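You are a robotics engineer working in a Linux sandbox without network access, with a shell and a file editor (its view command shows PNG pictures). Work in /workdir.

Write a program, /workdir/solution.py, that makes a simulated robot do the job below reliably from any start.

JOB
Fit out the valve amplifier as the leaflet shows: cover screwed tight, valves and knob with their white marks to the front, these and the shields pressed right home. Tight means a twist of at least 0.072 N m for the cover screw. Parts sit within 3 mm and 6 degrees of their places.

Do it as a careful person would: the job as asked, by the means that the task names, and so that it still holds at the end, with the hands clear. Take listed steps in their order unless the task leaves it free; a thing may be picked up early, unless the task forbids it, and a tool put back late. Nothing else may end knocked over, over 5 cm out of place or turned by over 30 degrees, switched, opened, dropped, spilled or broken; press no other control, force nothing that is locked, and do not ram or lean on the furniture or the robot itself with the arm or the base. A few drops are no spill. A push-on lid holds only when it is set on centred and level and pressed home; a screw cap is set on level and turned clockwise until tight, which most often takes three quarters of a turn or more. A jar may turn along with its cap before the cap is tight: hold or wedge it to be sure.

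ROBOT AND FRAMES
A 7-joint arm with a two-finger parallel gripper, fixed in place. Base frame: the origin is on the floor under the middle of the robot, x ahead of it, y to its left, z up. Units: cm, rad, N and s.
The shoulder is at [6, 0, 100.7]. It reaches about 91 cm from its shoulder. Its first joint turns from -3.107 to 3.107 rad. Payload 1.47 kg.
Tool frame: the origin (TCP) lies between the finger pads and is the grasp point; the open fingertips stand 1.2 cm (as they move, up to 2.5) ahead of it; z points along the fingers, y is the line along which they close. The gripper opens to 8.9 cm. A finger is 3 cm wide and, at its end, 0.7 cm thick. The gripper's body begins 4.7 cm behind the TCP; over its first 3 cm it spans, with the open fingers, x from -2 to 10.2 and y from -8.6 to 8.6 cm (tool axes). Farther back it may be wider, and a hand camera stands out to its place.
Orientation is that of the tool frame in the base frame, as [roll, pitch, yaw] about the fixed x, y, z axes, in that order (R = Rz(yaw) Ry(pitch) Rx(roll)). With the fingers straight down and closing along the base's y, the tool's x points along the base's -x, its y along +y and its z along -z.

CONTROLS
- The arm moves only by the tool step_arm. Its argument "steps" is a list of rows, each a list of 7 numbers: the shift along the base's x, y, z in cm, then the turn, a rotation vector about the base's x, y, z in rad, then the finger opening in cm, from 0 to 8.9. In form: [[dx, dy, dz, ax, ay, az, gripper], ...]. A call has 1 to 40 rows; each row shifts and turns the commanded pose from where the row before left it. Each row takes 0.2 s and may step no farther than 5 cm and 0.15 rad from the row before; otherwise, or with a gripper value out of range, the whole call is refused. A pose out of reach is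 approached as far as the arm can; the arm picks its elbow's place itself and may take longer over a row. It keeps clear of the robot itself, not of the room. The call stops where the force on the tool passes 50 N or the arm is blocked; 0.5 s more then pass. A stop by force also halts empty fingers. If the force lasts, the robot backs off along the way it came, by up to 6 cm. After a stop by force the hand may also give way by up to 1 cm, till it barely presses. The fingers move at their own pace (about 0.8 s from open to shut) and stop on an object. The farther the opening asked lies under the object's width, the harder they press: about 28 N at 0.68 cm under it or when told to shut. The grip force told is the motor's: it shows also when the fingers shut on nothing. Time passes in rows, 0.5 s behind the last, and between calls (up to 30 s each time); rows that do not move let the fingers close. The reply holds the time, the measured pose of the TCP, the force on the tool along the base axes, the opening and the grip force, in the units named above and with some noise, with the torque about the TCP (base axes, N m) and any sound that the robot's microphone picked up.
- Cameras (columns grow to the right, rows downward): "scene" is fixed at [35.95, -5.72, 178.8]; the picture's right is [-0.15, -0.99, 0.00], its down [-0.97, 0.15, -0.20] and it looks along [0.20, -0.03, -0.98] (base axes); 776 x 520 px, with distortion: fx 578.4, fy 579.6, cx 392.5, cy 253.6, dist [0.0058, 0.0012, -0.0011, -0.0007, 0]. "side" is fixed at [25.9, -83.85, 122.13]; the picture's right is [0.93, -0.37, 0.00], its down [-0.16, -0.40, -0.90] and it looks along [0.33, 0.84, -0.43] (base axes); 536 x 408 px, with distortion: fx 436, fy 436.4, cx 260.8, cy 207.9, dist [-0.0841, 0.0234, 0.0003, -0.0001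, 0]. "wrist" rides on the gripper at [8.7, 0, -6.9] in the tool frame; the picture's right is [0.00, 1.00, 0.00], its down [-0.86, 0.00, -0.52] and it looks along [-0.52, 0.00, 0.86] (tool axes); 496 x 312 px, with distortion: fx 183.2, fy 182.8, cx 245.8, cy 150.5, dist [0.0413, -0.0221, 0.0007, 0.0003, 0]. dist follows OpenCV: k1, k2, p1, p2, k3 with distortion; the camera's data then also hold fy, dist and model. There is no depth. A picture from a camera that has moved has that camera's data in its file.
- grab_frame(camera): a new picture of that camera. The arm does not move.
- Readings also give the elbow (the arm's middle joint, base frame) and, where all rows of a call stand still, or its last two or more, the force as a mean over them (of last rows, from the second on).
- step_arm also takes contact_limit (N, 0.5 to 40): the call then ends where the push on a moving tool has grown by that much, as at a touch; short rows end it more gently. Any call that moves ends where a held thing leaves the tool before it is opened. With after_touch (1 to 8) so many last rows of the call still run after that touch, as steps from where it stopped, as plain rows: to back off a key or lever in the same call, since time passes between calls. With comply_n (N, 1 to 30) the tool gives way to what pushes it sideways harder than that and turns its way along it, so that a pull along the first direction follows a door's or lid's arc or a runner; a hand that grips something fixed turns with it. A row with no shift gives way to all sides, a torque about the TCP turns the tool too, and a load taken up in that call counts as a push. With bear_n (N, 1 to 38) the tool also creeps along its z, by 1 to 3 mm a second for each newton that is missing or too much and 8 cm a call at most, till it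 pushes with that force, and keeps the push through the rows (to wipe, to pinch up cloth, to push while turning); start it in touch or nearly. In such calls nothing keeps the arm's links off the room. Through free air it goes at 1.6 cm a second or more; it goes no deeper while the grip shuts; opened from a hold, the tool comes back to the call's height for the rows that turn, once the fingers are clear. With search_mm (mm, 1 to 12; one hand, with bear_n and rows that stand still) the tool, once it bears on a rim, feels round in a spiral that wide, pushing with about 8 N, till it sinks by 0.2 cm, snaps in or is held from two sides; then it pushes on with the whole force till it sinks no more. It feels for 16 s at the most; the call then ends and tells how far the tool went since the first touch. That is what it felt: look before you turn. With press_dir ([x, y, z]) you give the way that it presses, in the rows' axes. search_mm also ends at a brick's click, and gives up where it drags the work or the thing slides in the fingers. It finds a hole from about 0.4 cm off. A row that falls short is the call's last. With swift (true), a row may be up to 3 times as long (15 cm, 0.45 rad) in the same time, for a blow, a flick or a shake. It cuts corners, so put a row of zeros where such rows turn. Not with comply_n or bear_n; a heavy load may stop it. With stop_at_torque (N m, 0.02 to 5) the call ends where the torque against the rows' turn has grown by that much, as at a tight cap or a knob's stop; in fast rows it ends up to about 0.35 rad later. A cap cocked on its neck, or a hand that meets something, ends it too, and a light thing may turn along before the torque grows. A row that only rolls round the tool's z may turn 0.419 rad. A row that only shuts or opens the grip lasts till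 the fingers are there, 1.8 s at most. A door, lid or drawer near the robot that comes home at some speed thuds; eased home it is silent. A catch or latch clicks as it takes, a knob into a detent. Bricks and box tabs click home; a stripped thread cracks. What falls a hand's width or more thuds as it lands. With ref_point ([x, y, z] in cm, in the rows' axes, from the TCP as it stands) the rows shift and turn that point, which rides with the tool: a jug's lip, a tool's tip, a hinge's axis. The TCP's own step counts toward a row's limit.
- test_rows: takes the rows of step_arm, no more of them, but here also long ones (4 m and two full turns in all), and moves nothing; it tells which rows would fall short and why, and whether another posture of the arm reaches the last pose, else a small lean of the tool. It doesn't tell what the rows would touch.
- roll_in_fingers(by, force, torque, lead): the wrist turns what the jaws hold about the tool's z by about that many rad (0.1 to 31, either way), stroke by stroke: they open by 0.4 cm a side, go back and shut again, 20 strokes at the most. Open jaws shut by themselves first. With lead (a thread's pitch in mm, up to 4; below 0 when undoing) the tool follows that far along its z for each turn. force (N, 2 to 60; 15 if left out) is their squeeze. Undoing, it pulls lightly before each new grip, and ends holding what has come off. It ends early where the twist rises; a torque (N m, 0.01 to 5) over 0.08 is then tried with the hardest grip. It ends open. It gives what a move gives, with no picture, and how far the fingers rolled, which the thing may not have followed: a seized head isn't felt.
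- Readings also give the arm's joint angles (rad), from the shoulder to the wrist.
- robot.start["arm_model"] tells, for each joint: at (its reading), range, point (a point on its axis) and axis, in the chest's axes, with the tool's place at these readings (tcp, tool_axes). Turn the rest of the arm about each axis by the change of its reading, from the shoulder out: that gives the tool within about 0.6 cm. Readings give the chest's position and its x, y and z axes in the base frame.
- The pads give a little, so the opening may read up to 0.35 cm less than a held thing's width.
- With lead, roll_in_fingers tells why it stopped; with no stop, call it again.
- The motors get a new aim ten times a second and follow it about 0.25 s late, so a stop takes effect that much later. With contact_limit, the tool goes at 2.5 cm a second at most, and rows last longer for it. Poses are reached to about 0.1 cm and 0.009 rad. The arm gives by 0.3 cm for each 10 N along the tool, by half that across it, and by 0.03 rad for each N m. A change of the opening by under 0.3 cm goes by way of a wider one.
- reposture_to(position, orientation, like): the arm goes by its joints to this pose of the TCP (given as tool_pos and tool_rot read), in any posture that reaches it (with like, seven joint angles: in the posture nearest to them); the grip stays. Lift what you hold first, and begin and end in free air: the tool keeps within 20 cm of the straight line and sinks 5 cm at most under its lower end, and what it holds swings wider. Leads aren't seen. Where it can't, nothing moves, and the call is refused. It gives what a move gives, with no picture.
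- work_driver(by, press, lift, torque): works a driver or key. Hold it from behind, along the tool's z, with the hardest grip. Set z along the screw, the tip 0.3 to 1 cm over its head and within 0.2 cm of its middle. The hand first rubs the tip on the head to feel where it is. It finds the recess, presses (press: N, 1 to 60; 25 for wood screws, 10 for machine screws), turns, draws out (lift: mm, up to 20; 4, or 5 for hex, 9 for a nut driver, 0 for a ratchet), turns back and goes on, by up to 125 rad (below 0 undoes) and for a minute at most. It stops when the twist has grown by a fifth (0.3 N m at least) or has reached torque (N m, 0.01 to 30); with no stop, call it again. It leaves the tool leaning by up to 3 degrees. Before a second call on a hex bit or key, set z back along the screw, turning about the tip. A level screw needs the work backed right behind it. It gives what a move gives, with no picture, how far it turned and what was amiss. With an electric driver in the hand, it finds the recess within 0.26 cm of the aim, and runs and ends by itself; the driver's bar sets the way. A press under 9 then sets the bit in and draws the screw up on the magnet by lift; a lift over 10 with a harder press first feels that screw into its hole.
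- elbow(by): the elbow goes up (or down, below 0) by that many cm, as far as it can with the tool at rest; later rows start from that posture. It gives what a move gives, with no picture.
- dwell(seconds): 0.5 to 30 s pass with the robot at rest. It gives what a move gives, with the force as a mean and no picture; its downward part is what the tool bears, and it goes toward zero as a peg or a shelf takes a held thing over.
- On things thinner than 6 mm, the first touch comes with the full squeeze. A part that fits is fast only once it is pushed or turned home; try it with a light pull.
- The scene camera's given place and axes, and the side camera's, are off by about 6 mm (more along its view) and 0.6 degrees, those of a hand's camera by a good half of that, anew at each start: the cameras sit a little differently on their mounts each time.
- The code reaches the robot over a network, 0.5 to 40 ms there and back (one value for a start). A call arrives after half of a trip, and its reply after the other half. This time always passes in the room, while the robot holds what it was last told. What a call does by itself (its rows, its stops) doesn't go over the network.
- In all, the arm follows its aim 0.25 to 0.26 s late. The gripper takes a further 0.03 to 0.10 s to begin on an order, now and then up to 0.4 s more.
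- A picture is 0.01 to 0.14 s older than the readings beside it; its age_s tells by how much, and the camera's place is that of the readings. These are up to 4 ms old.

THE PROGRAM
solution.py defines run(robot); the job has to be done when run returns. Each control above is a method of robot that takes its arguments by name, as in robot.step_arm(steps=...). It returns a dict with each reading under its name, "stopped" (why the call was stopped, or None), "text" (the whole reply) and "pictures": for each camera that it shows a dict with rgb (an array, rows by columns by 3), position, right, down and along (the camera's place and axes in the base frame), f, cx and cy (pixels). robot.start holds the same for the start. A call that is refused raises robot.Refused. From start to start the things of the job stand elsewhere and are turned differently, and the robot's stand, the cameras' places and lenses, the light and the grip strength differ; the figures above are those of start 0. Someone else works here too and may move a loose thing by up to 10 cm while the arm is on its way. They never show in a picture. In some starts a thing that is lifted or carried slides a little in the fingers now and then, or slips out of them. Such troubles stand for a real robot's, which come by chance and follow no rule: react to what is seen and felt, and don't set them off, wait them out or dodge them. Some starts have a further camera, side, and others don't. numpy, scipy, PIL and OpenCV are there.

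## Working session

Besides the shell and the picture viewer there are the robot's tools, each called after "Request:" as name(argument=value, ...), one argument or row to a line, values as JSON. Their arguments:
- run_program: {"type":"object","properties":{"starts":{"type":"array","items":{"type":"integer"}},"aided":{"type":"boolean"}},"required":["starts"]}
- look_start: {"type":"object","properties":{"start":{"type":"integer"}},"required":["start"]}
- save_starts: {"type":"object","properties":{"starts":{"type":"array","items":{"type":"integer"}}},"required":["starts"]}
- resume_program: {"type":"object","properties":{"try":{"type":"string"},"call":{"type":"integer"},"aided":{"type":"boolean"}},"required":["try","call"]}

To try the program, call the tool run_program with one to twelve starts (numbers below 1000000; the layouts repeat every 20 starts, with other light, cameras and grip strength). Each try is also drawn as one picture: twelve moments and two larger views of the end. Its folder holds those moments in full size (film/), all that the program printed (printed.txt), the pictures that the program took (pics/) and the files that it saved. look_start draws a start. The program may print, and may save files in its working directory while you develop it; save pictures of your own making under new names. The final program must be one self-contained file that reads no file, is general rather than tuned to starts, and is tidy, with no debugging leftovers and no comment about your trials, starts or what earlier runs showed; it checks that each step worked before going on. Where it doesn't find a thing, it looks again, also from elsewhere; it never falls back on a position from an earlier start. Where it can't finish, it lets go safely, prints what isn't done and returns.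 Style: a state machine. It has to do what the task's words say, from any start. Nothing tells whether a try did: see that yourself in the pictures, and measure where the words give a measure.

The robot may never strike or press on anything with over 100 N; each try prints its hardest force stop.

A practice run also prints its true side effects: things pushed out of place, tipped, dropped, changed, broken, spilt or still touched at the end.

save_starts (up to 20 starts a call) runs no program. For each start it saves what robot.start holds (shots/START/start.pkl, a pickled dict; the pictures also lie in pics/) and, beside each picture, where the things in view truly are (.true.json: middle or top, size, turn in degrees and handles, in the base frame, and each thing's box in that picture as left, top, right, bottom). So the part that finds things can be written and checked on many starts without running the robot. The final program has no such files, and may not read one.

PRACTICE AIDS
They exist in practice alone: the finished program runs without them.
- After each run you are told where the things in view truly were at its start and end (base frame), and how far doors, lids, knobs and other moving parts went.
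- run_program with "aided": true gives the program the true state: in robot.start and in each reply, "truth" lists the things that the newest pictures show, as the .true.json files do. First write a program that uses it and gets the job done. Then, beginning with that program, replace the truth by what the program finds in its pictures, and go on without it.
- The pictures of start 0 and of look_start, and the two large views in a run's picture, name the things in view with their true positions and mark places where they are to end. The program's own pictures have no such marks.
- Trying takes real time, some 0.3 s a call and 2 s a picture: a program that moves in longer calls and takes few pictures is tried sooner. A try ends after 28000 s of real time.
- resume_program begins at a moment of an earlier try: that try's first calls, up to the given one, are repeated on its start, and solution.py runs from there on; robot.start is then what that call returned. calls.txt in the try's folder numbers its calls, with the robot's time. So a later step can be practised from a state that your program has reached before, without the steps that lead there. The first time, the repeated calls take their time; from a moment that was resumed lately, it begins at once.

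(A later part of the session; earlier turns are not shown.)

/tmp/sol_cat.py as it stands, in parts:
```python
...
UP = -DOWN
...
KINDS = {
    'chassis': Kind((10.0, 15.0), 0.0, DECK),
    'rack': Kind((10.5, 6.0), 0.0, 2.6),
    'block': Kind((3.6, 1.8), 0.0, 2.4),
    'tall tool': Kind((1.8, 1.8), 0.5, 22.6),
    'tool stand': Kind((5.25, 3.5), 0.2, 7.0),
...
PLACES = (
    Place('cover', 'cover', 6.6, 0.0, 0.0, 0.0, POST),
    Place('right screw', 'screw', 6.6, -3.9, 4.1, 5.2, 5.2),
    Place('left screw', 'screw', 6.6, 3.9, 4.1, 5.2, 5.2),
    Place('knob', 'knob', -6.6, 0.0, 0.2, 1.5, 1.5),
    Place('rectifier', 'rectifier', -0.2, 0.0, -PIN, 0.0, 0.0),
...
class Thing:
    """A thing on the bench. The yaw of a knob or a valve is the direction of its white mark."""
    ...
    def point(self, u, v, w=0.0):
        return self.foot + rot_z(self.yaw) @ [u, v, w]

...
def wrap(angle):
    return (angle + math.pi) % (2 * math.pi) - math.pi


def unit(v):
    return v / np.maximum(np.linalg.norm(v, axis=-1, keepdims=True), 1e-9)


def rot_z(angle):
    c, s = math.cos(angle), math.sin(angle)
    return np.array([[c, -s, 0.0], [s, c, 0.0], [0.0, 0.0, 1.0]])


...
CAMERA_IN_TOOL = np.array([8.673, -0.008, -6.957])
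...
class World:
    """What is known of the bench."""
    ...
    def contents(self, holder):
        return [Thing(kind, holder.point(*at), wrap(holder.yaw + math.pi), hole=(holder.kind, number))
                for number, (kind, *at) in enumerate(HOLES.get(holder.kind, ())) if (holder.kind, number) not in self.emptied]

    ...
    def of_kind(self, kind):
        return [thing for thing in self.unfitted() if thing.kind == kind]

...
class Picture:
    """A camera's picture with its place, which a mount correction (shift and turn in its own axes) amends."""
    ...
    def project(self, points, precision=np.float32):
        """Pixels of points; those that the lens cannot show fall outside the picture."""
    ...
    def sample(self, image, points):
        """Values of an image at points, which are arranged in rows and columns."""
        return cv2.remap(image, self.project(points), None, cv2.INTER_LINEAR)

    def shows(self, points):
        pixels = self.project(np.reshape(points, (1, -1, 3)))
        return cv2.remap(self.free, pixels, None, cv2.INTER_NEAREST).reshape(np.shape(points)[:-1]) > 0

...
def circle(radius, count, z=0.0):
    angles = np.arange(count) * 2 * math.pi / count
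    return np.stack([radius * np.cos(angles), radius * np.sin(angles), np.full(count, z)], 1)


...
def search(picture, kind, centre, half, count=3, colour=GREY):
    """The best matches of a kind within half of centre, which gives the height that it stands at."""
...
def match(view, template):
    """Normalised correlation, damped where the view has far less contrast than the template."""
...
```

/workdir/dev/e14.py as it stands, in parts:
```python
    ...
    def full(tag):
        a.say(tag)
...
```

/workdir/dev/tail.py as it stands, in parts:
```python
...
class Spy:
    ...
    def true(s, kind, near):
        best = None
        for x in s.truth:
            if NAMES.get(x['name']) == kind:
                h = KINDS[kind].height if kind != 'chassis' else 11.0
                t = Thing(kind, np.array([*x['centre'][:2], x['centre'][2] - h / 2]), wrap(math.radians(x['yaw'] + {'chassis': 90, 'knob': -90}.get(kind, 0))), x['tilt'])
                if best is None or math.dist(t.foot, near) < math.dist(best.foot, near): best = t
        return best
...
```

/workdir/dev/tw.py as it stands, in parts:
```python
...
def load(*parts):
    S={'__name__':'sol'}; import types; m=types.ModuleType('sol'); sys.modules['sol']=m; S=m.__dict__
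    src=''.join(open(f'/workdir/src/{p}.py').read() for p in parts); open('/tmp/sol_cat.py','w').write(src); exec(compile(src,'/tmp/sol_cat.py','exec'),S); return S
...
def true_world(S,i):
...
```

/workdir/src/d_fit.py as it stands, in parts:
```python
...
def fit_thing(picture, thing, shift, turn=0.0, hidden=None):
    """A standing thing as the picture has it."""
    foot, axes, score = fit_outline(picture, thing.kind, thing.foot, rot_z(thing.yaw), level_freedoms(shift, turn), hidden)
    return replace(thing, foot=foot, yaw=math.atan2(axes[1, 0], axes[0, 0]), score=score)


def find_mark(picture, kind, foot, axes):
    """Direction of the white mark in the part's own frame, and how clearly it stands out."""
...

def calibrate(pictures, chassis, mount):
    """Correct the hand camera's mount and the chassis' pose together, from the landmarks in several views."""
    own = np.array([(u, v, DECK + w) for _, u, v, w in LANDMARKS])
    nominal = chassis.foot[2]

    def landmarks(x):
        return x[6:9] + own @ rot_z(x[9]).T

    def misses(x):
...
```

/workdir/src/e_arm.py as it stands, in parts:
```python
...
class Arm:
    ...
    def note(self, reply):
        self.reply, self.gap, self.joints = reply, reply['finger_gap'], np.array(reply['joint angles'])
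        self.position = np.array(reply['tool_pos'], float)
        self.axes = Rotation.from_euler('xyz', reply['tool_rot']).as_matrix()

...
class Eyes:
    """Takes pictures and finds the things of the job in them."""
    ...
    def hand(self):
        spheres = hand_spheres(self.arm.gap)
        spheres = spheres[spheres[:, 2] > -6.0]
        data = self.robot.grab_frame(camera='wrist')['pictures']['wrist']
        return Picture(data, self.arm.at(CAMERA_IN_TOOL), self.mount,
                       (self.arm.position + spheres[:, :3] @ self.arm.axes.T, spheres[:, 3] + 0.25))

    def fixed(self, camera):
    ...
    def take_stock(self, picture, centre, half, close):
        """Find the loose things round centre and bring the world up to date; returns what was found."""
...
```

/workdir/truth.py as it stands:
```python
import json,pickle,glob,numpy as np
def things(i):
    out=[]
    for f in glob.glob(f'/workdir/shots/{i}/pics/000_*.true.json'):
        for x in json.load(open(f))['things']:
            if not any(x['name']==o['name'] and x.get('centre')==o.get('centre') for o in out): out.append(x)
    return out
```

```bash
cd /workdir; for s in 0 6 7; do echo "== $s"; awk '/locate knob/{f=1} f' runs/025_start$s/trace.txt | sed "s/'stops so far: [0-9]*, the hardest at [0-9]* N',\? \?//" | grep -v '\[\]$' | cut -c1-200 | head -24; done
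```

```text
== 0
#117 t=512.2 locate knob
    knob [ 52.9  -27.66  72.92] s=0.81 err [ 0.   -0.06 -0.08] yaw -4.5 tilt 0
   hold [0.   0.   2.85] lean 0 spin -40
#119 t=514.8 approach knob
    knob [ 52.91 -27.65  72.92] s=0.76 err [ 0.01 -0.05 -0.08] yaw -1.4 tilt 0
#121 t=518.7 grasp knob
   hold [0.11 0.   2.81] lean 0.0 spin -40.0
#125 t=525.4 carry knob
   hold [-0.26  0.    3.15] lean -0.0 spin -42.7
   in hand knob [47.47 -7.76 81.73] s=0.00 err [ 0.27  0.14 -0.37] yaw -4.5 tilt 1
#127 t=528.8 press_home knob
      #129 step_arm {'contact_limit': 3.0} t=532.7 p=[46.96, -8.21, 83.05] F=[-0.3, 0.3, 0.4] gap=2.75 gf=24.9 J3=-0.471 ['stopped in row 11: the force on the tool changed by as much as was asked; t']
      #130 step_arm {'bear_n': 20.0, 'search_mm': 3} t=537.7 p=[47.25, -8.0, 81.75] F=[-1.63, 0.45, 8.23] gap=2.75 gf=24.7 J3=-0.461 ['the tool went since the first touch: [0.24, 0.18, -1.27]', 'heard
   foot [ 0.26  0.18 -0.32]
#131 t=539.4 release knob
#133 t=541.5 check knob
   holes [None, None]
   RESULT knob [47.17 -7.98 78.92] s=0.00 err [-0.03  0.02 -0.08] yaw -4.5 tilt 0
#134 t=541.5 next rectifier
#134 t=541.5 locate rectifier
locate: no rectifier is found
#143 t=570.7 recover rectifier
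#145 t=572.9 next rectifier
#145 t=572.9 locate rectifier
== 6
#157 t=718.2 locate knob
    knob [ 48.25 -31.9   73.11] s=0.83 err [ 0.05 -0.1   0.11] yaw -1.7 tilt 0
   hold [-0.79  0.    3.44] lean -7 spin -40
#159 t=721.2 approach knob
    knob [ 48.24 -31.91  73.11] s=0.81 err [ 0.04 -0.11  0.11] yaw -3.1 tilt 0
#161 t=726.2 grasp knob
   hold [-0.75  0.    3.43] lean -7.0 spin -40.0
#166 t=733.6 carry knob
   hold [-0.75  0.    3.43] lean -7.0 spin -40.0
   in hand knob [ 37.25 -12.86  82.45] s=0.00 err [-0.05 -0.06  0.15] yaw -3.3 tilt 0
#168 t=738.0 press_home knob
      #171 step_arm {'contact_limit': 3.0} t=742.2 p=[36.33, -13.79, 83.61] F=[-0.6, -0.9, 0.6] gap=2.76 gf=25.7 J3=-0.278 ['stopped in row 8: the force on the tool changed by as much as was asked; th
      #172 step_arm {'bear_n': 20.0, 'search_mm': 3} t=746.9 p=[36.15, -13.89, 81.78] F=[-1.74, 1.61, 9.3] gap=2.71 gf=24.5 J3=-0.351 ['the tool went since the first touch: [-0.18, -0.08, -1.79]', 'he
   foot [ 0.01 -0.01 -0.55]
#173 t=748.6 release knob
#175 t=750.8 check knob
   holes [None, None]
   RESULT knob [ 37.2  -12.96  79.11] s=0.00 err [-0.    0.04  0.11] yaw -9.5 tilt 0
#176 t=750.8 next rectifier
#176 t=750.8 locate rectifier
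locate: no rectifier is found
#186 t=781.8 recover rectifier
#188 t=784.1 next rectifier
#188 t=784.1 locate rectifier
== 7
#110 t=529.6 locate knob
    knob [ 66.16 -22.74  73.09] s=0.77 err [-0.04 -0.04  0.09] yaw 2.5 tilt 0
   hold [0.   0.   2.85] lean 0 spin -40
#112 t=532.1 approach knob
    knob [ 66.18 -22.82  73.09] s=0.79 err [-0.02 -0.12  0.09] yaw -1.1 tilt 0
#114 t=537.8 grasp knob
   hold [0.05 0.   2.77] lean 0.0 spin -40.0
#119 t=545.5 carry knob
   hold [-0.35  0.    3.05] lean -0.0 spin -43.4
   in hand knob [59.22 -3.2  82.12] s=0.00 err [ 0.22  0.2  -0.18] yaw -5.3 tilt 0
#121 t=548.7 press_home knob
      #125 step_arm {'contact_limit': 3.0} t=553.8 p=[59.0, -3.92, 83.16] F=[0.3, -0.2, 0.6] gap=2.76 gf=25.1 J3=-0.384 ['stopped in row 9: the force on the tool changed by as much as was asked; th']
      #126 step_arm {'bear_n': 20.0, 'search_mm': 3} t=561.0 p=[59.2, -3.63, 81.72] F=[-0.84, -0.57, 7.99] gap=2.76 gf=24.0 J3=-0.374 ['the tool went since the first touch: [0.16, 0.31, -1.42]', 'hear
   foot [ 0.25  0.28 -0.42]
#127 t=562.7 release knob
#129 t=564.7 check knob
   holes [None, None]
   RESULT knob [59.17 -3.62 79.09] s=0.00 err [-0.03 -0.02  0.09] yaw -6.7 tilt 0
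#130 t=564.7 next rectifier
#130 t=564.7 locate rectifier
locate: no rectifier is found
#140 t=594.8 recover rectifier
#142 t=596.9 next rectifier
#142 t=596.9 locate rectifier
```

```bash
cd /workdir; cat dev/tw.py; cat > dev/v_knob.py <<'E'
import pickle, numpy as np, cv2, sys
exec(open('dev/tw.py').read())
rows=[]
for s in range(8):
    D=pickle.load(open(f'runs/025_start{s}/log.pkl','rb'))
    row=[]
    for st in ('locate','approach','carry','check'):
        es=[e for e in D['log'] if e['step']==('fit','knob') and e['state']==st and e['cam']=='wrist']
        if not es: row.append(np.zeros((240,240,3),np.uint8)); continue
        e=es[0]
        arm_pos=np.array(e['reply']['tool_pos']); A=Rotation.from_euler('xyz',e['reply']['tool_rot']).as_matrix()
        P=Picture(e['pic'],arm_pos+A@CAMERA_IN_TOOL,e['mount'])
        k=[x for x in e['truth'] if x['name']=='volume knob']
        if not k: row.append(np.zeros((240,240,3),np.uint8)); continue
        px=P.project(np.array(k[0]['centre']))
        h=40 if st!='locate' else 20
        im=cv2.getRectSubPix(P.rgb,(2*h,2*h),tuple(map(float,px)))
        row.append(cv2.resize(im,(240,240),interpolation=cv2.INTER_CUBIC))
    rows.append(np.vstack(row))
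cv2.imwrite('v/knobs.png',np.hstack(rows)[...,::-1])
E
python3 dev/v_knob.py
```

```text
# true world of a saved start, for offline tests
import pickle, sys
sys.path.insert(0,'/workdir')
from truth import things
NAMES={'amplifier chassis':'chassis','transformer cover':'cover','cover screw':'screw','volume knob':'knob','rectifier valve':'rectifier','driver valve':'driver','power valve':'power','valve shield':'shield','valve rack':'rack','cover screw block':'block'}
def to_thing(S,x):
    k=NAMES.get(x['name'])
    if k is None: return None
    yaw=S['math'].radians(x['yaw']+{'chassis':90,'knob':-90}.get(k,0))
    return S['Thing'](k,S['np'].array([*x['centre'][:2],x['centre'][2]-x['size'][2]/2]),S['wrap'](yaw))
def load(*parts):
    S={'__name__':'sol'}; import types; m=types.ModuleType('sol'); sys.modules['sol']=m; S=m.__dict__
    src=''.join(open(f'/workdir/src/{p}.py').read() for p in parts); open('/tmp/sol_cat.py','w').write(src); exec(compile(src,'/tmp/sol_cat.py','exec'),S); return S
def start(i): return pickle.load(open(f'/workdir/shots/{i}/start.pkl','rb'))
def true_world(S,i):
    np,math=S['np'],S['math']
    X=[]
    for j in (i,i%20,i%20+20,i%20+40):
        if j>=60: continue
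        for x in things(j):
            if 'centre' in x and not any(o['name']==x['name'] and math.dist(o['centre'],x['centre'])<2 for o in X): X.append(x)
    T=[t for t in (to_thing(S,x) for x in X) if t and t.kind not in ('rack','block')]
    W=S['World'](); W.chassis=[t for t in T if t.kind=='chassis'][0]
    W.loose=[t for t in T if t.kind!='chassis']
    P=sorted(W.of_kind('power'),key=lambda t:math.dist(t.foot,W.of_kind('rectifier')[0].foot)); 
    re=W.of_kind('rectifier')[0]
    best=None
    for a,b in (P,P[::-1]):
        yaw=math.atan2(*(b.foot-a.foot)[1::-1]); r=S['Thing']('rack',np.r_[(a.foot-S['rot_z'](yaw)@[0,3.6,0])[:2],73],yaw)
        e=math.dist(r.point(4,-3.6)[:2],re.foot[:2])
        if best is None or e<best[0]: best=(e,r)
    W.loose.append(best[1])
    sc=W.of_kind('screw')
    if len(sc)==2: W.loose.append(S['Thing']('block',np.r_[(sc[0].foot+sc[1].foot)[:2]/2,73],math.atan2(*(sc[0].foot-sc[1].foot)[1::-1])))
    for x in X:
        if x['name']=='electric cross screwdriver':
            W.loose+=[S['Thing'](k,np.r_[x['centre'][:2],73],math.radians(x['yaw'])) for k in ('tall tool','tool stand')]
    return WTraceback (most recent call last):
  File "/workdir/dev/v_knob.py", line 11, in <module>
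    arm_pos=np.array(e['reply']['tool_pos']); A=Rotation.from_euler('xyz',e['reply']['tool_rot']).as_matrix()
                                                ^^^^^^^^
NameError: name 'Rotation' is not defined
```

```bash
cd /workdir; cat > dev/off.py <<'E'
# offline helpers: all sources in this namespace, logs as pictures
import pickle, sys, glob, os
os.environ['OMP_NUM_THREADS']='1'
_src=''.join(open(p).read() for p in sorted(glob.glob('/workdir/src/[a-z]_*.py'))); open('/tmp/sol_cat.py','w').write(_src)
exec(compile(_src,'/tmp/sol_cat.py','exec'))
np.set_printoptions(precision=2, suppress=True, linewidth=200)
NAMES = {'amplifier chassis': 'chassis', 'transformer cover': 'cover', 'cover screw': 'screw', 'volume knob': 'knob', 'rectifier valve': 'rectifier', 'driver valve': 'driver', 'power valve': 'power', 'valve shield': 'shield', 'valve rack': 'rack', 'cover screw block': 'block', 'blue screwdriver block': 'tool stand', 'electric cross screwdriver': 'electric'}
def log(run): return pickle.load(open(f'/workdir/runs/{run}/log.pkl','rb'))
class FakeArm(Arm):
    def __init__(s,e): s.note(e['reply']); s.opening=s.gap
class FakeRobot:
    def __init__(s,e): s.e=e
    def grab_frame(s,camera): return {'pictures':{camera:s.e['pic']}}
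def restore(e):
    w=World(); w.chassis=e['chassis'] and Thing(**e['chassis']); w.loose=[Thing(**t) for t in e['loose']]; w.emptied=set(e['emptied']); w.fitted=[p for p in PLACES if p.name in e['fitted']]
    arm=FakeArm(e); eyes=Eyes(FakeRobot(e),arm,w); eyes.mount=e['mount']; eyes.corrections=e['corr']
    return w,arm,eyes,(eyes.hand() if e['cam']=='wrist' else eyes.fixed(e['cam']))
def trues(e,kind):
    out=[]
    for x in e['truth']:
        if NAMES.get(x['name'])==kind:
            h=KINDS[kind].height if kind!='chassis' else 11.0
            out.append(Thing(kind,np.array([*x['centre'][:2],x['centre'][2]-h/2]),wrap(math.radians(x['yaw']+{'chassis':90,'knob':-90}.get(kind,0))),x['tilt']))
    return out
def true_near(e,kind,at): return min(trues(e,kind),key=lambda t:math.dist(t.foot,at),default=None)
def crop(P,point,h,size=240,img=None):
    im=cv2.getRectSubPix(P.rgb if img is None else img,(2*h,2*h),tuple(map(float,P.project(point))))
    return cv2.resize(im,(size,size),interpolation=cv2.INTER_CUBIC)
def save(name,img): cv2.imwrite(f'/workdir/v/{name}.png',np.ascontiguousarray(img[...,::-1]))
E
cat > dev/v_knob.py <<'E'
exec(open('dev/off.py').read())
cols=[]
for s in range(8):
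    D=log(f'025_start{s}'); col=[]
    for st in ('locate','approach','carry','check'):
        es=[e for e in D['log'] if e['step']==('fit','knob') and e['state']==st and e['cam']=='wrist']
        k=es and trues(es[0],'knob')
        if not k: col.append(np.zeros((200,200,3),np.uint8)); continue
        col.append(crop(restore(es[0])[3],k[0].foot+UP*0.9,36 if st!='locate' else 18,200))
    cols.append(np.vstack(col))
save('knobs',np.hstack(cols))
E
python3 dev/v_knob.py
```

```text
(no output)
```

View /workdir/v/knobs.png

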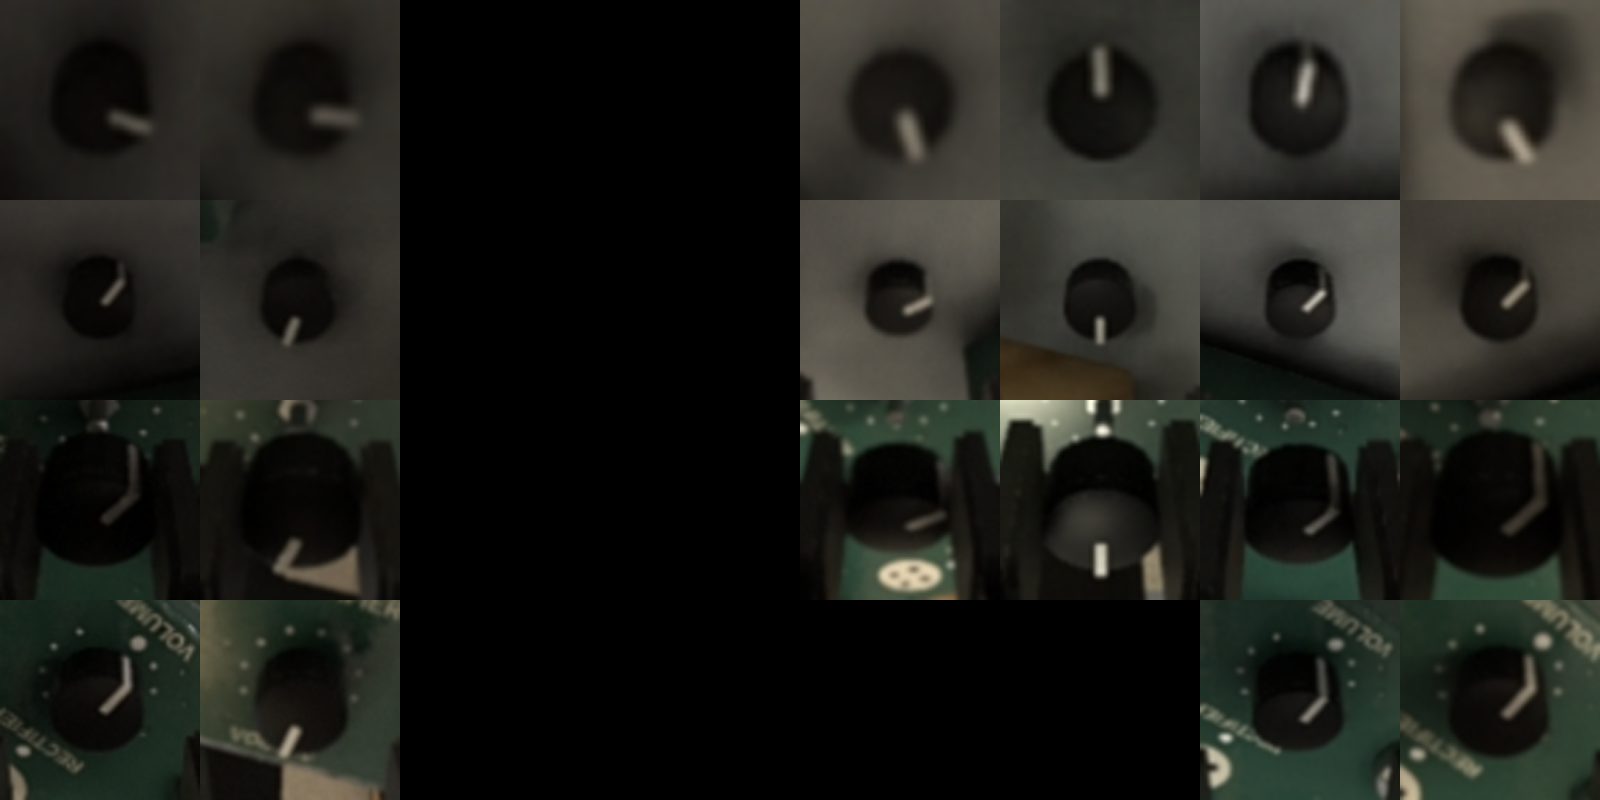

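```bash
cd /workdir; cat > dev/v_rect.py <<'E'
exec(open('dev/off.py').read())
cols=[]
for s in (0,6,7):
    D=log(f'025_start{s}'); col=[]
    es=[e for e in D['log'] if e['step']==('fit','rectifier') and e['state']=='locate' and e['cam']=='wrist'][:4]
    for e in es:
        w,arm,eyes,P=restore(e)
        col.append(P.rgb)
        aim=w.of_kind('rectifier')[0]
        tr=true_near(e,'rectifier',aim.foot)
        G=search(P,'rack',np.r_[aim.foot[:2],w.bench],17.0,5)
        rk=w.of_kind('rack')[0]
        print(s,e['n'],'aim',aim.foot,'true',tr and tr.foot,'rack',rk.foot,round(rk.yaw,2),[(g.foot[:2],round(g.yaw,2),round(g.score,2)) for g in G[:2]])
        fresh=eyes.take_stock(P,aim.foot,17.0,True)
        print('    fresh',[(t.kind,round(t.score,2)) for t in fresh])
        for h in fresh:
            for t in w.contents(h):
                if t.kind=='rectifier':
                    f=fit_thing(P,t,0.35); print('    ',f.foot,f.score,find_mark(P,'rectifier',f.foot,np.eye(3)))
    cols.append(np.vstack(col))
save('rect',np.hstack(cols))
E
python3 dev/v_rect.py
```

```text
0 137 aim [65.8  16.78 74.02] true [65.8  16.9  74.05] rack [61.59 20.13 72.92] 0.06 [(array([61.78, 20.42]), np.float64(0.09), 0.55), (array([65.44, 20.58]), np.float64(-3.05), 0.34)]
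    fresh [('rack', np.float64(0.66))]
     [65.75 16.88 74.02] 0.6891072392463684 (np.float64(-0.41205541212477215), 0.0)
0 139 aim [65.7  16.88 74.02] true [65.8  16.9  74.05] rack [61.49 20.23 72.92] 0.06 [(array([61.64, 20.05]), np.float64(0.09), 0.43), (array([65.61, 20.33]), np.float64(-3.05), 0.3)]
    fresh [('rack', np.float64(0.7)), ('shield', 0.54), ('block', 0.6)]
     [65.74 16.9  74.02] 0.7170696258544922 (np.float64(-0.769844833932475), 0.025156140327453613)
0 141 aim [65.77 16.88 74.02] true [65.8  16.9  74.05] rack [61.56 20.23 72.92] 0.06 [(array([61.31, 20.36]), np.float64(0.09), 0.46), (array([61.49, 15.06]), np.float64(3.05), 0.31)]
    fresh [('rack', np.float64(0.65))]
     [65.73 16.91 74.02] 0.6576504707336426 (np.float64(-1.3378037974432873), 0.0)
0 143 aim [65.71 16.9  74.02] true [65.8  16.9  74.05] rack [61.51 20.27 72.92] 0.06 [(array([61.43, 20.41]), np.float64(0.09), 0.39), (array([70.  , 20.92]), np.float64(0.09), 0.29)]
    fresh [('rack', np.float64(0.63))]
     [65.74 16.98 74.02] 0.6874921917915344 (np.float64(-2.8421138757517377), 0.0)
6 180 aim [55.91  9.01 74.21] true [55.8   9.2  74.05] rack [52.05 12.75 73.11] -0.04 [(array([51.94, 13.13]), np.float64(0.0), 0.53), (array([55.54, 12.89]), np.float64(-3.14), 0.33)]
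    fresh [('rack', np.float64(0.67))]
     [55.76  9.18 74.21] 0.6982711553573608 (np.float64(-0.4484559053594386), 0.0)
6 182 aim [55.79  9.19 74.21] true [55.8   9.2  74.05] rack [51.9  12.91 73.11] -0.03 [(array([51.85, 12.61]), np.float64(0.0), 0.47), (array([55.87, 12.54]), np.float64(-3.14), 0.32)]
    fresh [('rack', np.float64(0.7)), ('shield', 0.51)]
     [55.78  9.12 74.21] 0.7410802841186523 (np.float64(1.8402978680543507), 0.0)
6 184 aim [55.79  9.1  74.21] true [55.8   9.2  74.05] rack [51.91 12.83 73.11] -0.03 [(array([51.7 , 13.03]), np.float64(0.0), 0.49), (array([55.41, 12.91]), np.float64(-3.14), 0.32)]
    fresh [('rack', np.float64(0.65))]
     [55.75  9.16 74.21] 0.6886953115463257 (np.float64(-1.2959062917287871), 0.0)
6 186 aim [55.75  9.11 74.21] true [55.8   9.2  74.05] rack [51.87 12.84 73.11] -0.03 [(array([51.94, 13.08]), np.float64(0.0), 0.42), (array([52.16, 12.62]), np.float64(-3.14), 0.3)]
    fresh [('rack', np.float64(0.63))]
     [55.84  9.19 74.21] 0.677327036857605 (np.float64(-2.975210165737182), 0.0)
7 134 aim [69.49 18.76 74.19] true [69.4  18.7  74.05] rack [65.59 22.46 73.09] -0.03 [(array([65.79, 22.55]), np.float64(0.0), 0.51), (array([66.82, 22.18]), np.float64(3.05), 0.34)]
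    fresh [('rack', np.float64(0.64))]
     [69.4  18.68 74.19] 0.6780756711959839 (np.float64(-0.34390290841550586), 0.0)
7 136 aim [69.41 18.52 74.19] true [69.4  18.7  74.05] rack [65.58 22.3  73.09] -0.05 [(array([65.46, 22.12]), np.float64(0.0), 0.45), (array([73.31, 21.96]), np.float64(0.0), 0.28)]
    fresh [('rack', np.float64(0.7))]
     [69.44 18.57 74.19] 0.6703703999519348 (np.float64(-2.782600113504771), 0.11995482444763184)
7 138 aim [69.38 18.57 74.19] true [69.4  18.7  74.05] rack [65.49 22.29 73.09] -0.03 [(array([65.36, 22.49]), np.float64(0.0), 0.37), (array([73.54, 22.39]), np.float64(0.0), 0.29)]
    fresh [('rack', np.float64(0.64))]
     [69.39 18.67 74.19] 0.679215669631958 (np.float64(-2.1137422201924854), 0.0)
7 140 aim [69.38 18.64 74.19] true [69.4  18.7  74.05] rack [65.48 22.35 73.09] -0.03 [(array([65.69, 22.41]), np.float64(0.0), 0.43), (array([70.01, 22.25]), np.float64(-3.14), 0.29)]
    fresh [('rack', np.float64(0.67))]
     [69.46 18.66 74.19] 0.7019917368888855 (np.float64(3.1302993399334884), 0.0)
```

View /workdir/v/rect.png

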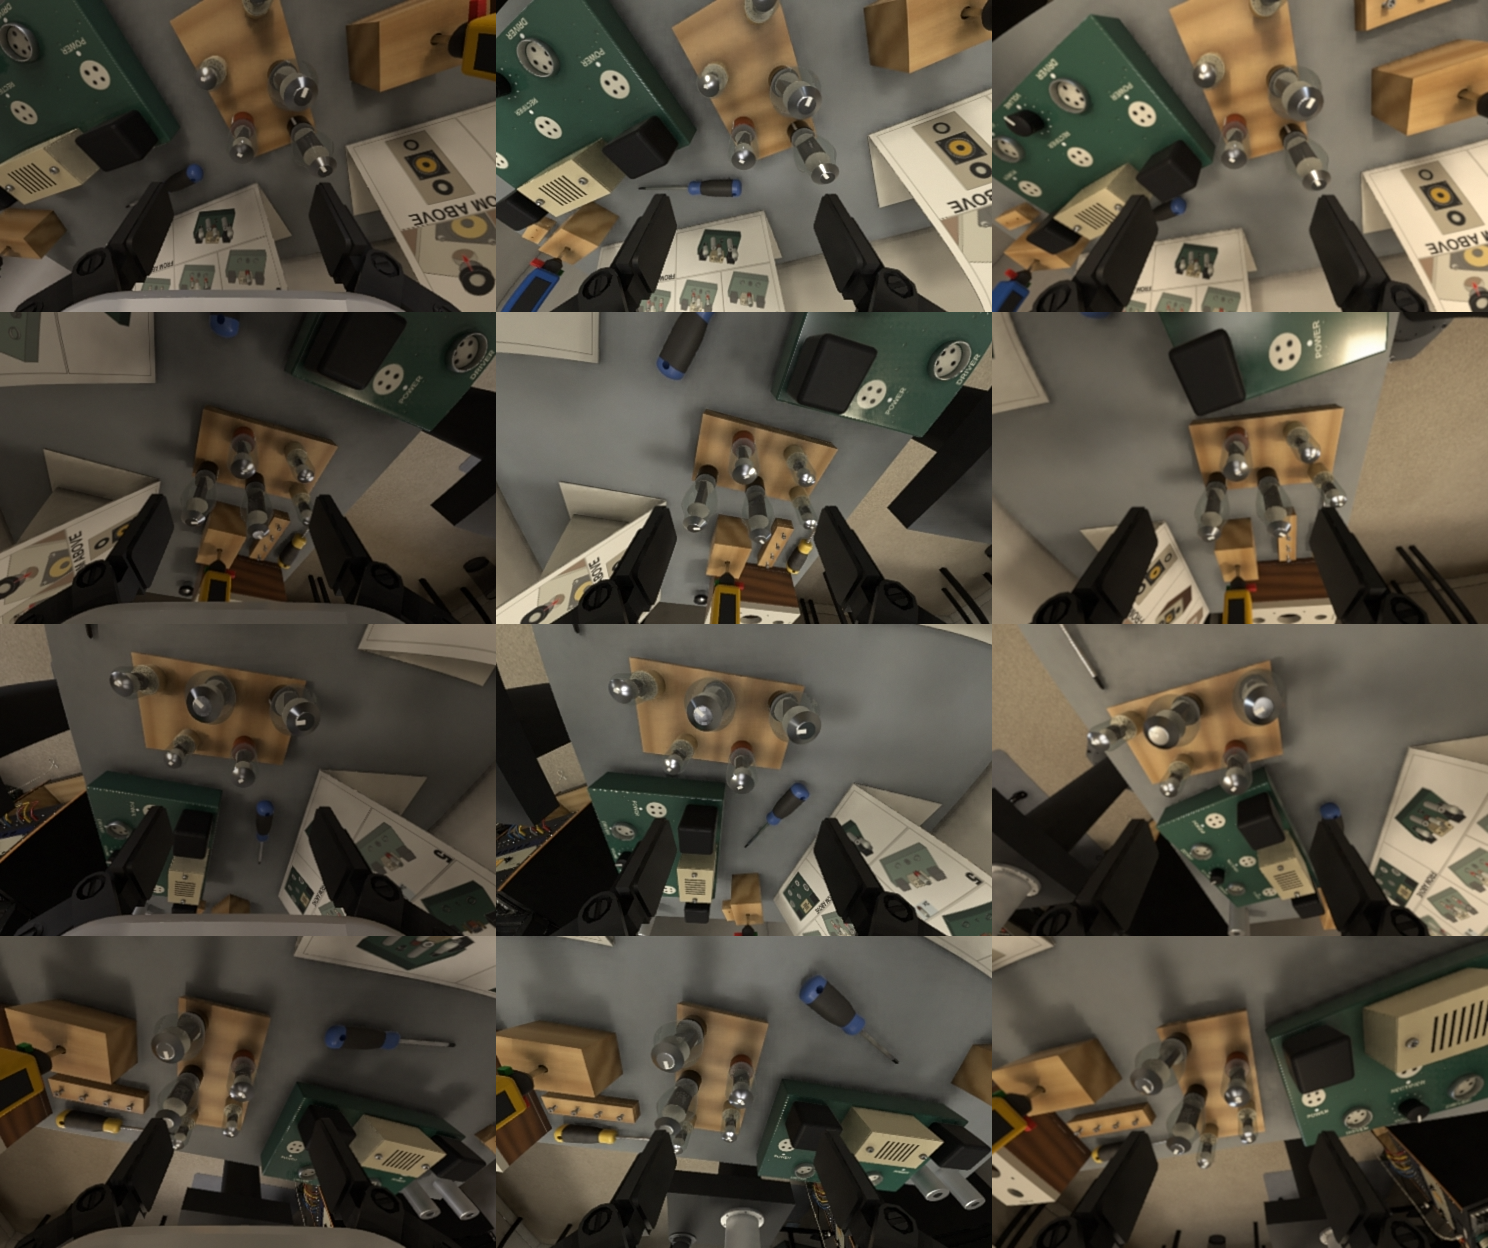

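```bash
cd /workdir; cat > dev/v_rect2.py <<'E'
exec(open('dev/off.py').read())
cols=[]
for s in (0,6,7,1):
    D=log(f'025_start{s}'); col=[]
    es=[e for e in D['log'] if e['step']==('fit','rectifier') and e['cam']=='wrist'][:1]
    for e in es:
        w,arm,eyes,P=restore(e)
        tr=trues(e,'rectifier')[0]
        print(s,tr.yaw,(P.place-tr.foot))
        col.append(crop(P,tr.foot+UP*3,20,320))
        ang=tr.yaw+np.radians(np.arange(-80,80,1.0)); zs=np.arange(4.6,1.0,-0.04)
        pts=tr.foot+np.array([[ (1.53*math.cos(a),1.53*math.sin(a),z) for a in ang] for z in zs])
        col.append(cv2.resize(P.sample(P.rgb,pts),(320,180)))
        col.append(cv2.resize(np.dstack([P.shows(pts).astype(np.uint8)*255]*3),(320,60)))
    cols.append(np.vstack(col))
save('rect',np.hstack(cols))
E
python3 dev/v_rect2.py
```

```text
0 -2.4609142453120048 [-9.63  4.13 27.26]
6 -2.548180707911721 [-10.03   4.78  27.09]
7 -2.5656340004316642 [-9.67  3.94 26.26]
1 -2.5656340004316642 [-10.13   1.86  27.17]
```

View /workdir/v/rect.png

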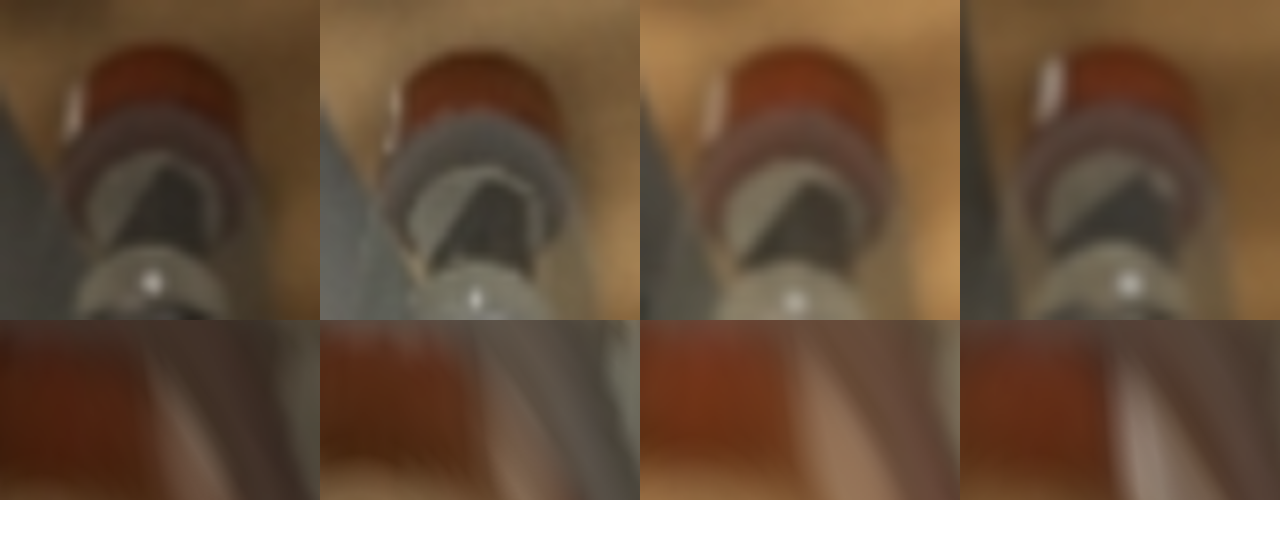

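```bash
cd /workdir; cat > dev/t_yaws.py <<'E'
import sys; sys.path.insert(0,'dev')
from tw import *
S=load('a_head','b_plan'); np=S['np']; math=S['math']
for i in range(20):
    try: W=true_world(S,i)
    except Exception as e: print(i,'err',e); continue
    rk=[t for t in W.loose if t.kind=='rack'][0]
    print(i,'rack',round(math.degrees(rk.yaw)),'ch',round(math.degrees(W.chassis.yaw)),np.round(W.chassis.foot[:2]),[(t.kind[0],round(math.degrees(S['wrap'](t.yaw-rk.yaw-math.pi)))) for t in W.loose if t.kind in S['VALVES']],[ (t.kind[:2],np.round(t.foot[:2]).astype(int).tolist()) for t in W.loose if t.kind in('knob','shield','tall tool','cover')])
E
python3 dev/t_yaws.py; cat truth.py; python3 - <<'E'
import json,glob,collections
c=collections.Counter()
for f in glob.glob('/workdir/shots/*/pics/*.true.json'):
    d=json.load(open(f)); d=d if isinstance(d,list) else d.get('things',d)
    for x in d: c[x['name']]+=1
print(c)
E
```

```text
0 rack 4 ch 0 [54. -8.] [('r', 35), ('d', -25), ('d', 50), ('p', -40), ('p', 15)] [('co', [53, -36]), ('kn', [53, -28]), ('sh', [44, -31]), ('sh', [46, -42]), ('ta', [63, 38])]
1 rack -2 ch 0 [44.  2.] [('r', 35), ('d', -25), ('d', 50), ('p', -40), ('p', 15)] [('co', [45, -25]), ('kn', [55, -17]), ('sh', [36, -17]), ('sh', [37, -25]), ('ta', [53, 48]), ('ta', [64, -27])]
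2 rack 8 ch 0 [64.  7.] [('r', 35), ('d', -25), ('d', 50), ('p', -40), ('p', 15)] [('co', [66, -20]), ('kn', [82, -8]), ('sh', [56, -15]), ('sh', [54, -25]), ('ta', [84, -18])]
3 rack 17 ch 0 [54. -3.] [('r', 35), ('d', -25), ('d', 50), ('p', -40), ('p', 15)] [('co', [54, -27]), ('kn', [65, -23]), ('sh', [43, -25]), ('sh', [48, -37]), ('ta', [73, -24]), ('ta', [63, 44])]
4 rack 1 ch 0 [59. -8.] [('r', 34), ('d', -26), ('d', 49), ('p', -41), ('p', 14)] [('co', [60, -32]), ('kn', [69, -27]), ('sh', [52, -30]), ('sh', [51, -42]), ('ta', [80, -33])]
5 rack 1 ch 0 [54. -3.] [('r', 35), ('d', -25), ('d', 50), ('p', -40), ('p', 15)] [('co', [53, -28]), ('kn', [73, -18]), ('sh', [44, -24]), ('sh', [45, -32]), ('ta', [63, 44]), ('ta', [73, -27])]
6 rack -2 ch 0 [ 44. -13.] [('r', 36), ('d', -24), ('d', 51), ('p', -39), ('p', 16)] [('co', [46, -41]), ('kn', [48, -32]), ('sh', [38, -33]), ('sh', [35, -45]), ('ta', [53, 34]), ('ta', [62, -32])]
7 rack -2 ch 10 [66. -2.] [('r', 35), ('d', -25), ('d', 50), ('p', -40), ('p', 15)] [('co', [66, -32]), ('kn', [66, -23]), ('sh', [56, -26]), ('sh', [56, -34]), ('ta', [73, 44])]
8 rack -2 ch 0 [64. -3.] [('r', 35), ('d', -25), ('d', 50), ('p', -40), ('p', 15)] [('co', [64, -29]), ('kn', [74, -22]), ('sh', [56, -23]), ('sh', [56, -34]), ('ta', [82, -24]), ('ta', [73, 44])]
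9 rack 4 ch 3 [60. -7.] [('r', 34), ('d', -26), ('d', 49), ('p', -41), ('p', 14)] [('co', [59, -36]), ('kn', [69, -30]), ('sh', [51, -28]), ('sh', [51, -39]), ('ta', [68, 38]), ('ta', [81, -36])]
10 rack -21 ch 0 [64. -8.] [('r', 35), ('d', -25), ('d', 50), ('p', -40), ('p', 15)] [('co', [64, -32]), ('kn', [71, -32]), ('sh', [55, -31]), ('sh', [56, -38]), ('ta', [73, 38])]
11 rack 9 ch -180 [60.  1.] [('r', 34), ('d', -26), ('d', 49), ('p', -41), ('p', 14)] [('co', [58, -22]), ('kn', [67, -18]), ('sh', [49, -19]), ('sh', [49, -28]), ('ta', [68, 48])]
12 rack -4 ch 0 [59. -8.] [('r', 34), ('d', -26), ('d', 49), ('p', -41), ('p', 14)] [('co', [60, -31]), ('kn', [70, -28]), ('sh', [50, -27]), ('sh', [51, -34]), ('ta', [78, -38])]
13 rack -44 ch -45 [ 32. -30.] [('r', 34), ('d', -26), ('d', 49), ('p', -41), ('p', 14)] [('co', [14, -52]), ('kn', [26, -51]), ('sh', [13, -37]), ('sh', [7, -44]), ('ta', [27, -64])]
14 rack -6 ch 0 [54. -8.] [('r', 35), ('d', -25), ('d', 50), ('p', -40), ('p', 15)] [('co', [55, -38]), ('kn', [55, -28]), ('sh', [47, -27]), ('sh', [48, -40]), ('ta', [63, 38])]
15 rack 0 ch 0 [49. -3.] [('r', 35), ('d', -25), ('d', 50), ('p', -40), ('p', 15)] [('co', [48, -29]), ('kn', [70, -12]), ('sh', [39, -22]), ('sh', [39, -31]), ('ta', [58, 44]), ('ta', [68, -32])]
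16 rack 4 ch 0 [59.  2.] [('r', 34), ('d', -26), ('d', 49), ('p', -41), ('p', 14)] [('co', [61, -27]), ('kn', [72, -17]), ('sh', [50, -20]), ('sh', [54, -28])]
17 rack 0 ch 0 [64. -3.] [('r', 35), ('d', -25), ('d', 50), ('p', -40), ('p', 15)] [('co', [65, -26]), ('kn', [73, -24]), ('sh', [56, -22]), ('sh', [61, -38])]
18 rack 6 ch 0 [59.  2.] [('r', 35), ('d', -25), ('d', 50), ('p', -40), ('p', 15)] [('co', [59, -23]), ('kn', [73, -15]), ('sh', [50, -20]), ('sh', [60, -32]), ('ta', [68, 48])]
19 rack 2 ch 0 [49.  2.] [('r', 36), ('d', -24), ('d', 51), ('p', -39), ('p', 16)] [('co', [50, -22]), ('kn', [58, -20]), ('sh', [41, -20]), ('sh', [43, -31]), ('ta', [58, 48])]
import json,pickle,glob,numpy as np
def things(i):
    out=[]
    for f in glob.glob(f'/workdir/shots/{i}/pics/000_*.true.json'):
        for x in json.load(open(f))['things']:
            if not any(x['name']==o['name'] and x.get('centre')==o.get('centre') for o in out): out.append(x)
    return out
Counter({'driver valve': 360, 'power valve': 360, 'valve shield': 360, 'cover screw': 282, 'amplifier chassis': 180, 'transformer cover': 180, 'volume knob': 180, 'rectifier valve': 180, 'woofer screw': 138, 'electric cross screwdriver': 126, 'cross screwdriver': 93, 'way bar (green end pushed in: it drives in; red: o': 75, 'valve rack': 60, 'electric cross screwdriver shaft': 39, 'cover screw block': 36, 'woofer screw block': 12, 'blue screwdriver block': 12})
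```

```bash
cd /workdir; cat > dev/v_knob2.py <<'E'
exec(open('dev/off.py').read())
cols=[]
for s in (0,1,4,5,6,7):
    D=log(f'025_start{s}'); col=[]
    for st in ('approach','carry','check'):
        es=[e for e in D['log'] if e['step']==('fit','knob') and e['state']==st and e['cam']=='wrist']
        k=es and trues(es[0],'knob')
        if not k: col.append(np.zeros((240,240,3),np.uint8)); continue
        P=restore(es[0])[3]; k=k[0]
        t=np.arange(-120,120)/60.
        pts=np.array([[k.point(u,-v,1.8) for u in t] for v in t])
        im=P.sample(P.rgb,pts); im=(255*(im/255.)**0.6).astype(np.uint8)
        cv2.circle(im,(120,120),84,(0,255,0),1); cv2.drawMarker(im,(120,120),(255,0,0),cv2.MARKER_CROSS,8)
        col.append(im)
        L=P.sample(P.rgb.astype(np.float32)[...,2],pts); prof=L[105:135].max(0); prof=prof-prof[:100].min(); on=t[prof>prof.max()/2]; on=on[(on>-0.3)&(on<1.7)]
        cr=L[:,160:180].mean(1); cr-=cr[80:160].min(); wd=(cr[90:150]>cr[90:150].max()/2).sum()/60
        print(s,st,on.min() if len(on) else None,on.max() if len(on) else None,wd)
    cols.append(np.vstack(col))
save('knobs',np.hstack(cols))
E
python3 dev/v_knob2.py
```

```text
0 approach 0.3 1.55 0.31666666666666665
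0 carry 0.21666666666666667 1.6 0.26666666666666666
0 check 0.23333333333333334 1.6833333333333333 0.26666666666666666
1 approach 0.3333333333333333 1.6333333333333333 0.35
1 carry 0.36666666666666664 1.55 0.31666666666666665
1 check 0.36666666666666664 1.6 0.31666666666666665
4 approach 0.21666666666666667 1.5666666666666667 0.4666666666666667
4 carry 0.2 1.2 0.38333333333333336
5 approach 0.2833333333333333 1.4833333333333334 0.3333333333333333
5 carry 0.48333333333333334 1.6666666666666667 0.26666666666666666
6 approach 0.25 1.4166666666666667 0.3
6 carry 0.0 1.0166666666666666 0.26666666666666666
6 check 0.06666666666666667 1.3166666666666667 0.3
7 approach 0.25 1.4833333333333334 0.35
7 carry 0.1 1.6833333333333333 0.2833333333333333
7 check 0.16666666666666666 1.6833333333333333 0.31666666666666665
```

View /workdir/v/knobs.png

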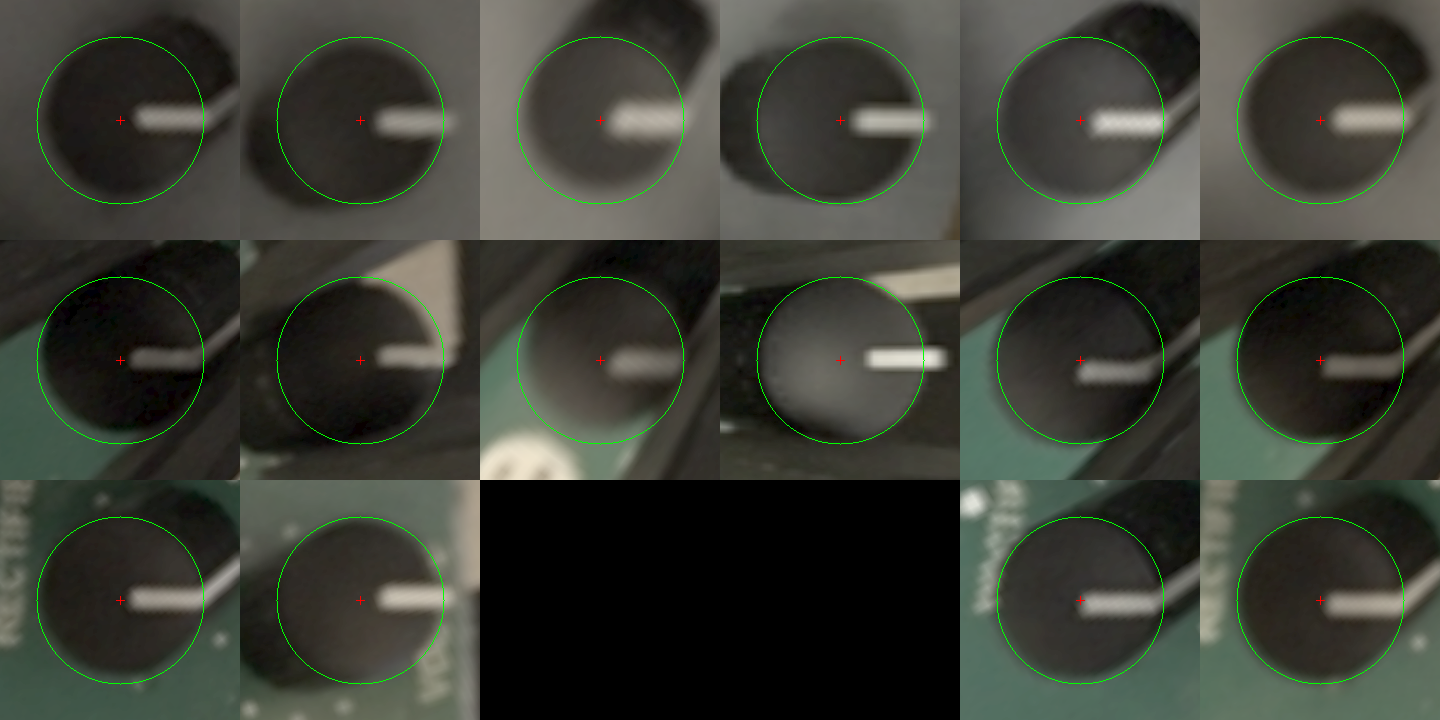

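```bash
cd /workdir; python3 - <<'E'
p='src/d_fit.py'; s=open(p).read()
s=s.replace('''def calibrate(pictures, chassis, mount):''','''def find_line(picture, foot, axes, reach):
    """The white line on a knob, near the knob's own x: its direction, the knob's foot as it tells, and the match."""
    step, margin = 0.02, round(reach / 0.02)
    along, across = np.meshgrid(np.arange(-10 - margin, 59 + margin) * step, np.arange(-22 - margin, 23 + margin) * step)
    bar = ((along > 0.25) & (np.abs(across) < 0.13)).astype(np.float32)
    template = cv2.GaussianBlur(bar, (0, 0), 0.07 / step)[margin:-margin, margin:-margin]
    own, grey = np.stack([along, across, np.full(bar.shape, KINDS['knob'].height)], -1), picture.rgb.astype(np.float32).mean(2)
    matches = []
    for angle in np.radians(np.arange(-20, 20.1, 0.5)):
        turned = axes @ rot_z(angle)
        scores = cv2.matchTemplate(picture.sample(grey, foot + own @ turned.T), template, cv2.TM_CCOEFF_NORMED)
        _, score, _, at = cv2.minMaxLoc(scores)
        matches.append((angle, foot + turned[:, :2] @ (np.array(at) - margin) * step, score))
    return max(matches, key=lambda found: found[2])


def calibrate(pictures, chassis, mount):''')
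open(p,'w').write(s)
E
cat > dev/t_line.py <<'E'
exec(open('dev/off.py').read())
import time
for s in (0,1,4,5,6,7):
    D=log(f'025_start{s}')
    for st in ('locate','approach','carry','check'):
        es=[e for e in D['log'] if e['step']==('fit','knob') and e['state']==st and e['cam']=='wrist']
        k=es and trues(es[0],'knob')
        if not k: continue
        P=restore(es[0])[3]; k=k[0]; t=time.time()
        a,f,sc=find_line(P,k.foot+[0.1,-0.1,0],rot_z(k.yaw+0.1),0.8 if st=='carry' else 0.4)
        away=unit((k.foot-P.place)*[1,1,0])
        print(s,st,'yaw err %.1f'%math.degrees(a+0.1),'away %.2f side %.2f'%((f-k.foot)@away,np.cross(away,f-k.foot)[2]),'%.2f'%sc,'%.2fs'%(time.time()-t))
E
python3 dev/t_line.py
```

```text
0 locate yaw err -0.8 away -0.01 side 0.05 0.94 0.08s
0 approach yaw err -0.3 away -0.06 side -0.01 0.99 0.08s
0 carry yaw err -0.8 away 0.02 side -0.07 0.99 0.08s
0 check yaw err -1.3 away 0.02 side -0.07 0.99 0.08s
1 locate yaw err 1.2 away 0.03 side 0.08 0.90 0.08s
1 approach yaw err -0.3 away 0.07 side -0.05 0.97 0.08s
1 carry yaw err -0.3 away 0.06 side 0.06 0.95 0.09s
1 check yaw err 0.7 away 0.10 side 0.00 0.99 0.09s
4 locate yaw err -0.8 away 0.04 side 0.03 0.91 0.09s
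4 approach yaw err 0.2 away -0.01 side -0.01 0.90 0.08s
4 carry yaw err 1.2 away 0.11 side -0.03 0.93 0.09s
5 locate yaw err -1.3 away 0.07 side 0.04 0.98 0.08s
5 approach yaw err -0.8 away 0.03 side -0.00 0.98 0.08s
5 carry yaw err 0.2 away 0.24 side 0.02 0.99 0.09s
6 locate yaw err 0.7 away -0.04 side -0.01 0.97 0.08s
6 approach yaw err -0.3 away 0.03 side 0.03 0.99 0.07s
6 carry yaw err 0.2 away 0.34 side -0.01 0.98 0.08s
6 check yaw err 0.7 away 0.21 side -0.05 1.00 0.08s
7 locate yaw err 1.7 away 0.09 side 0.05 0.91 0.08s
7 approach yaw err 0.7 away -0.03 side -0.00 0.97 0.08s
7 carry yaw err 0.2 away 0.20 side -0.02 0.99 0.08s
7 check yaw err 0.2 away 0.13 side 0.00 0.99 0.08s
```

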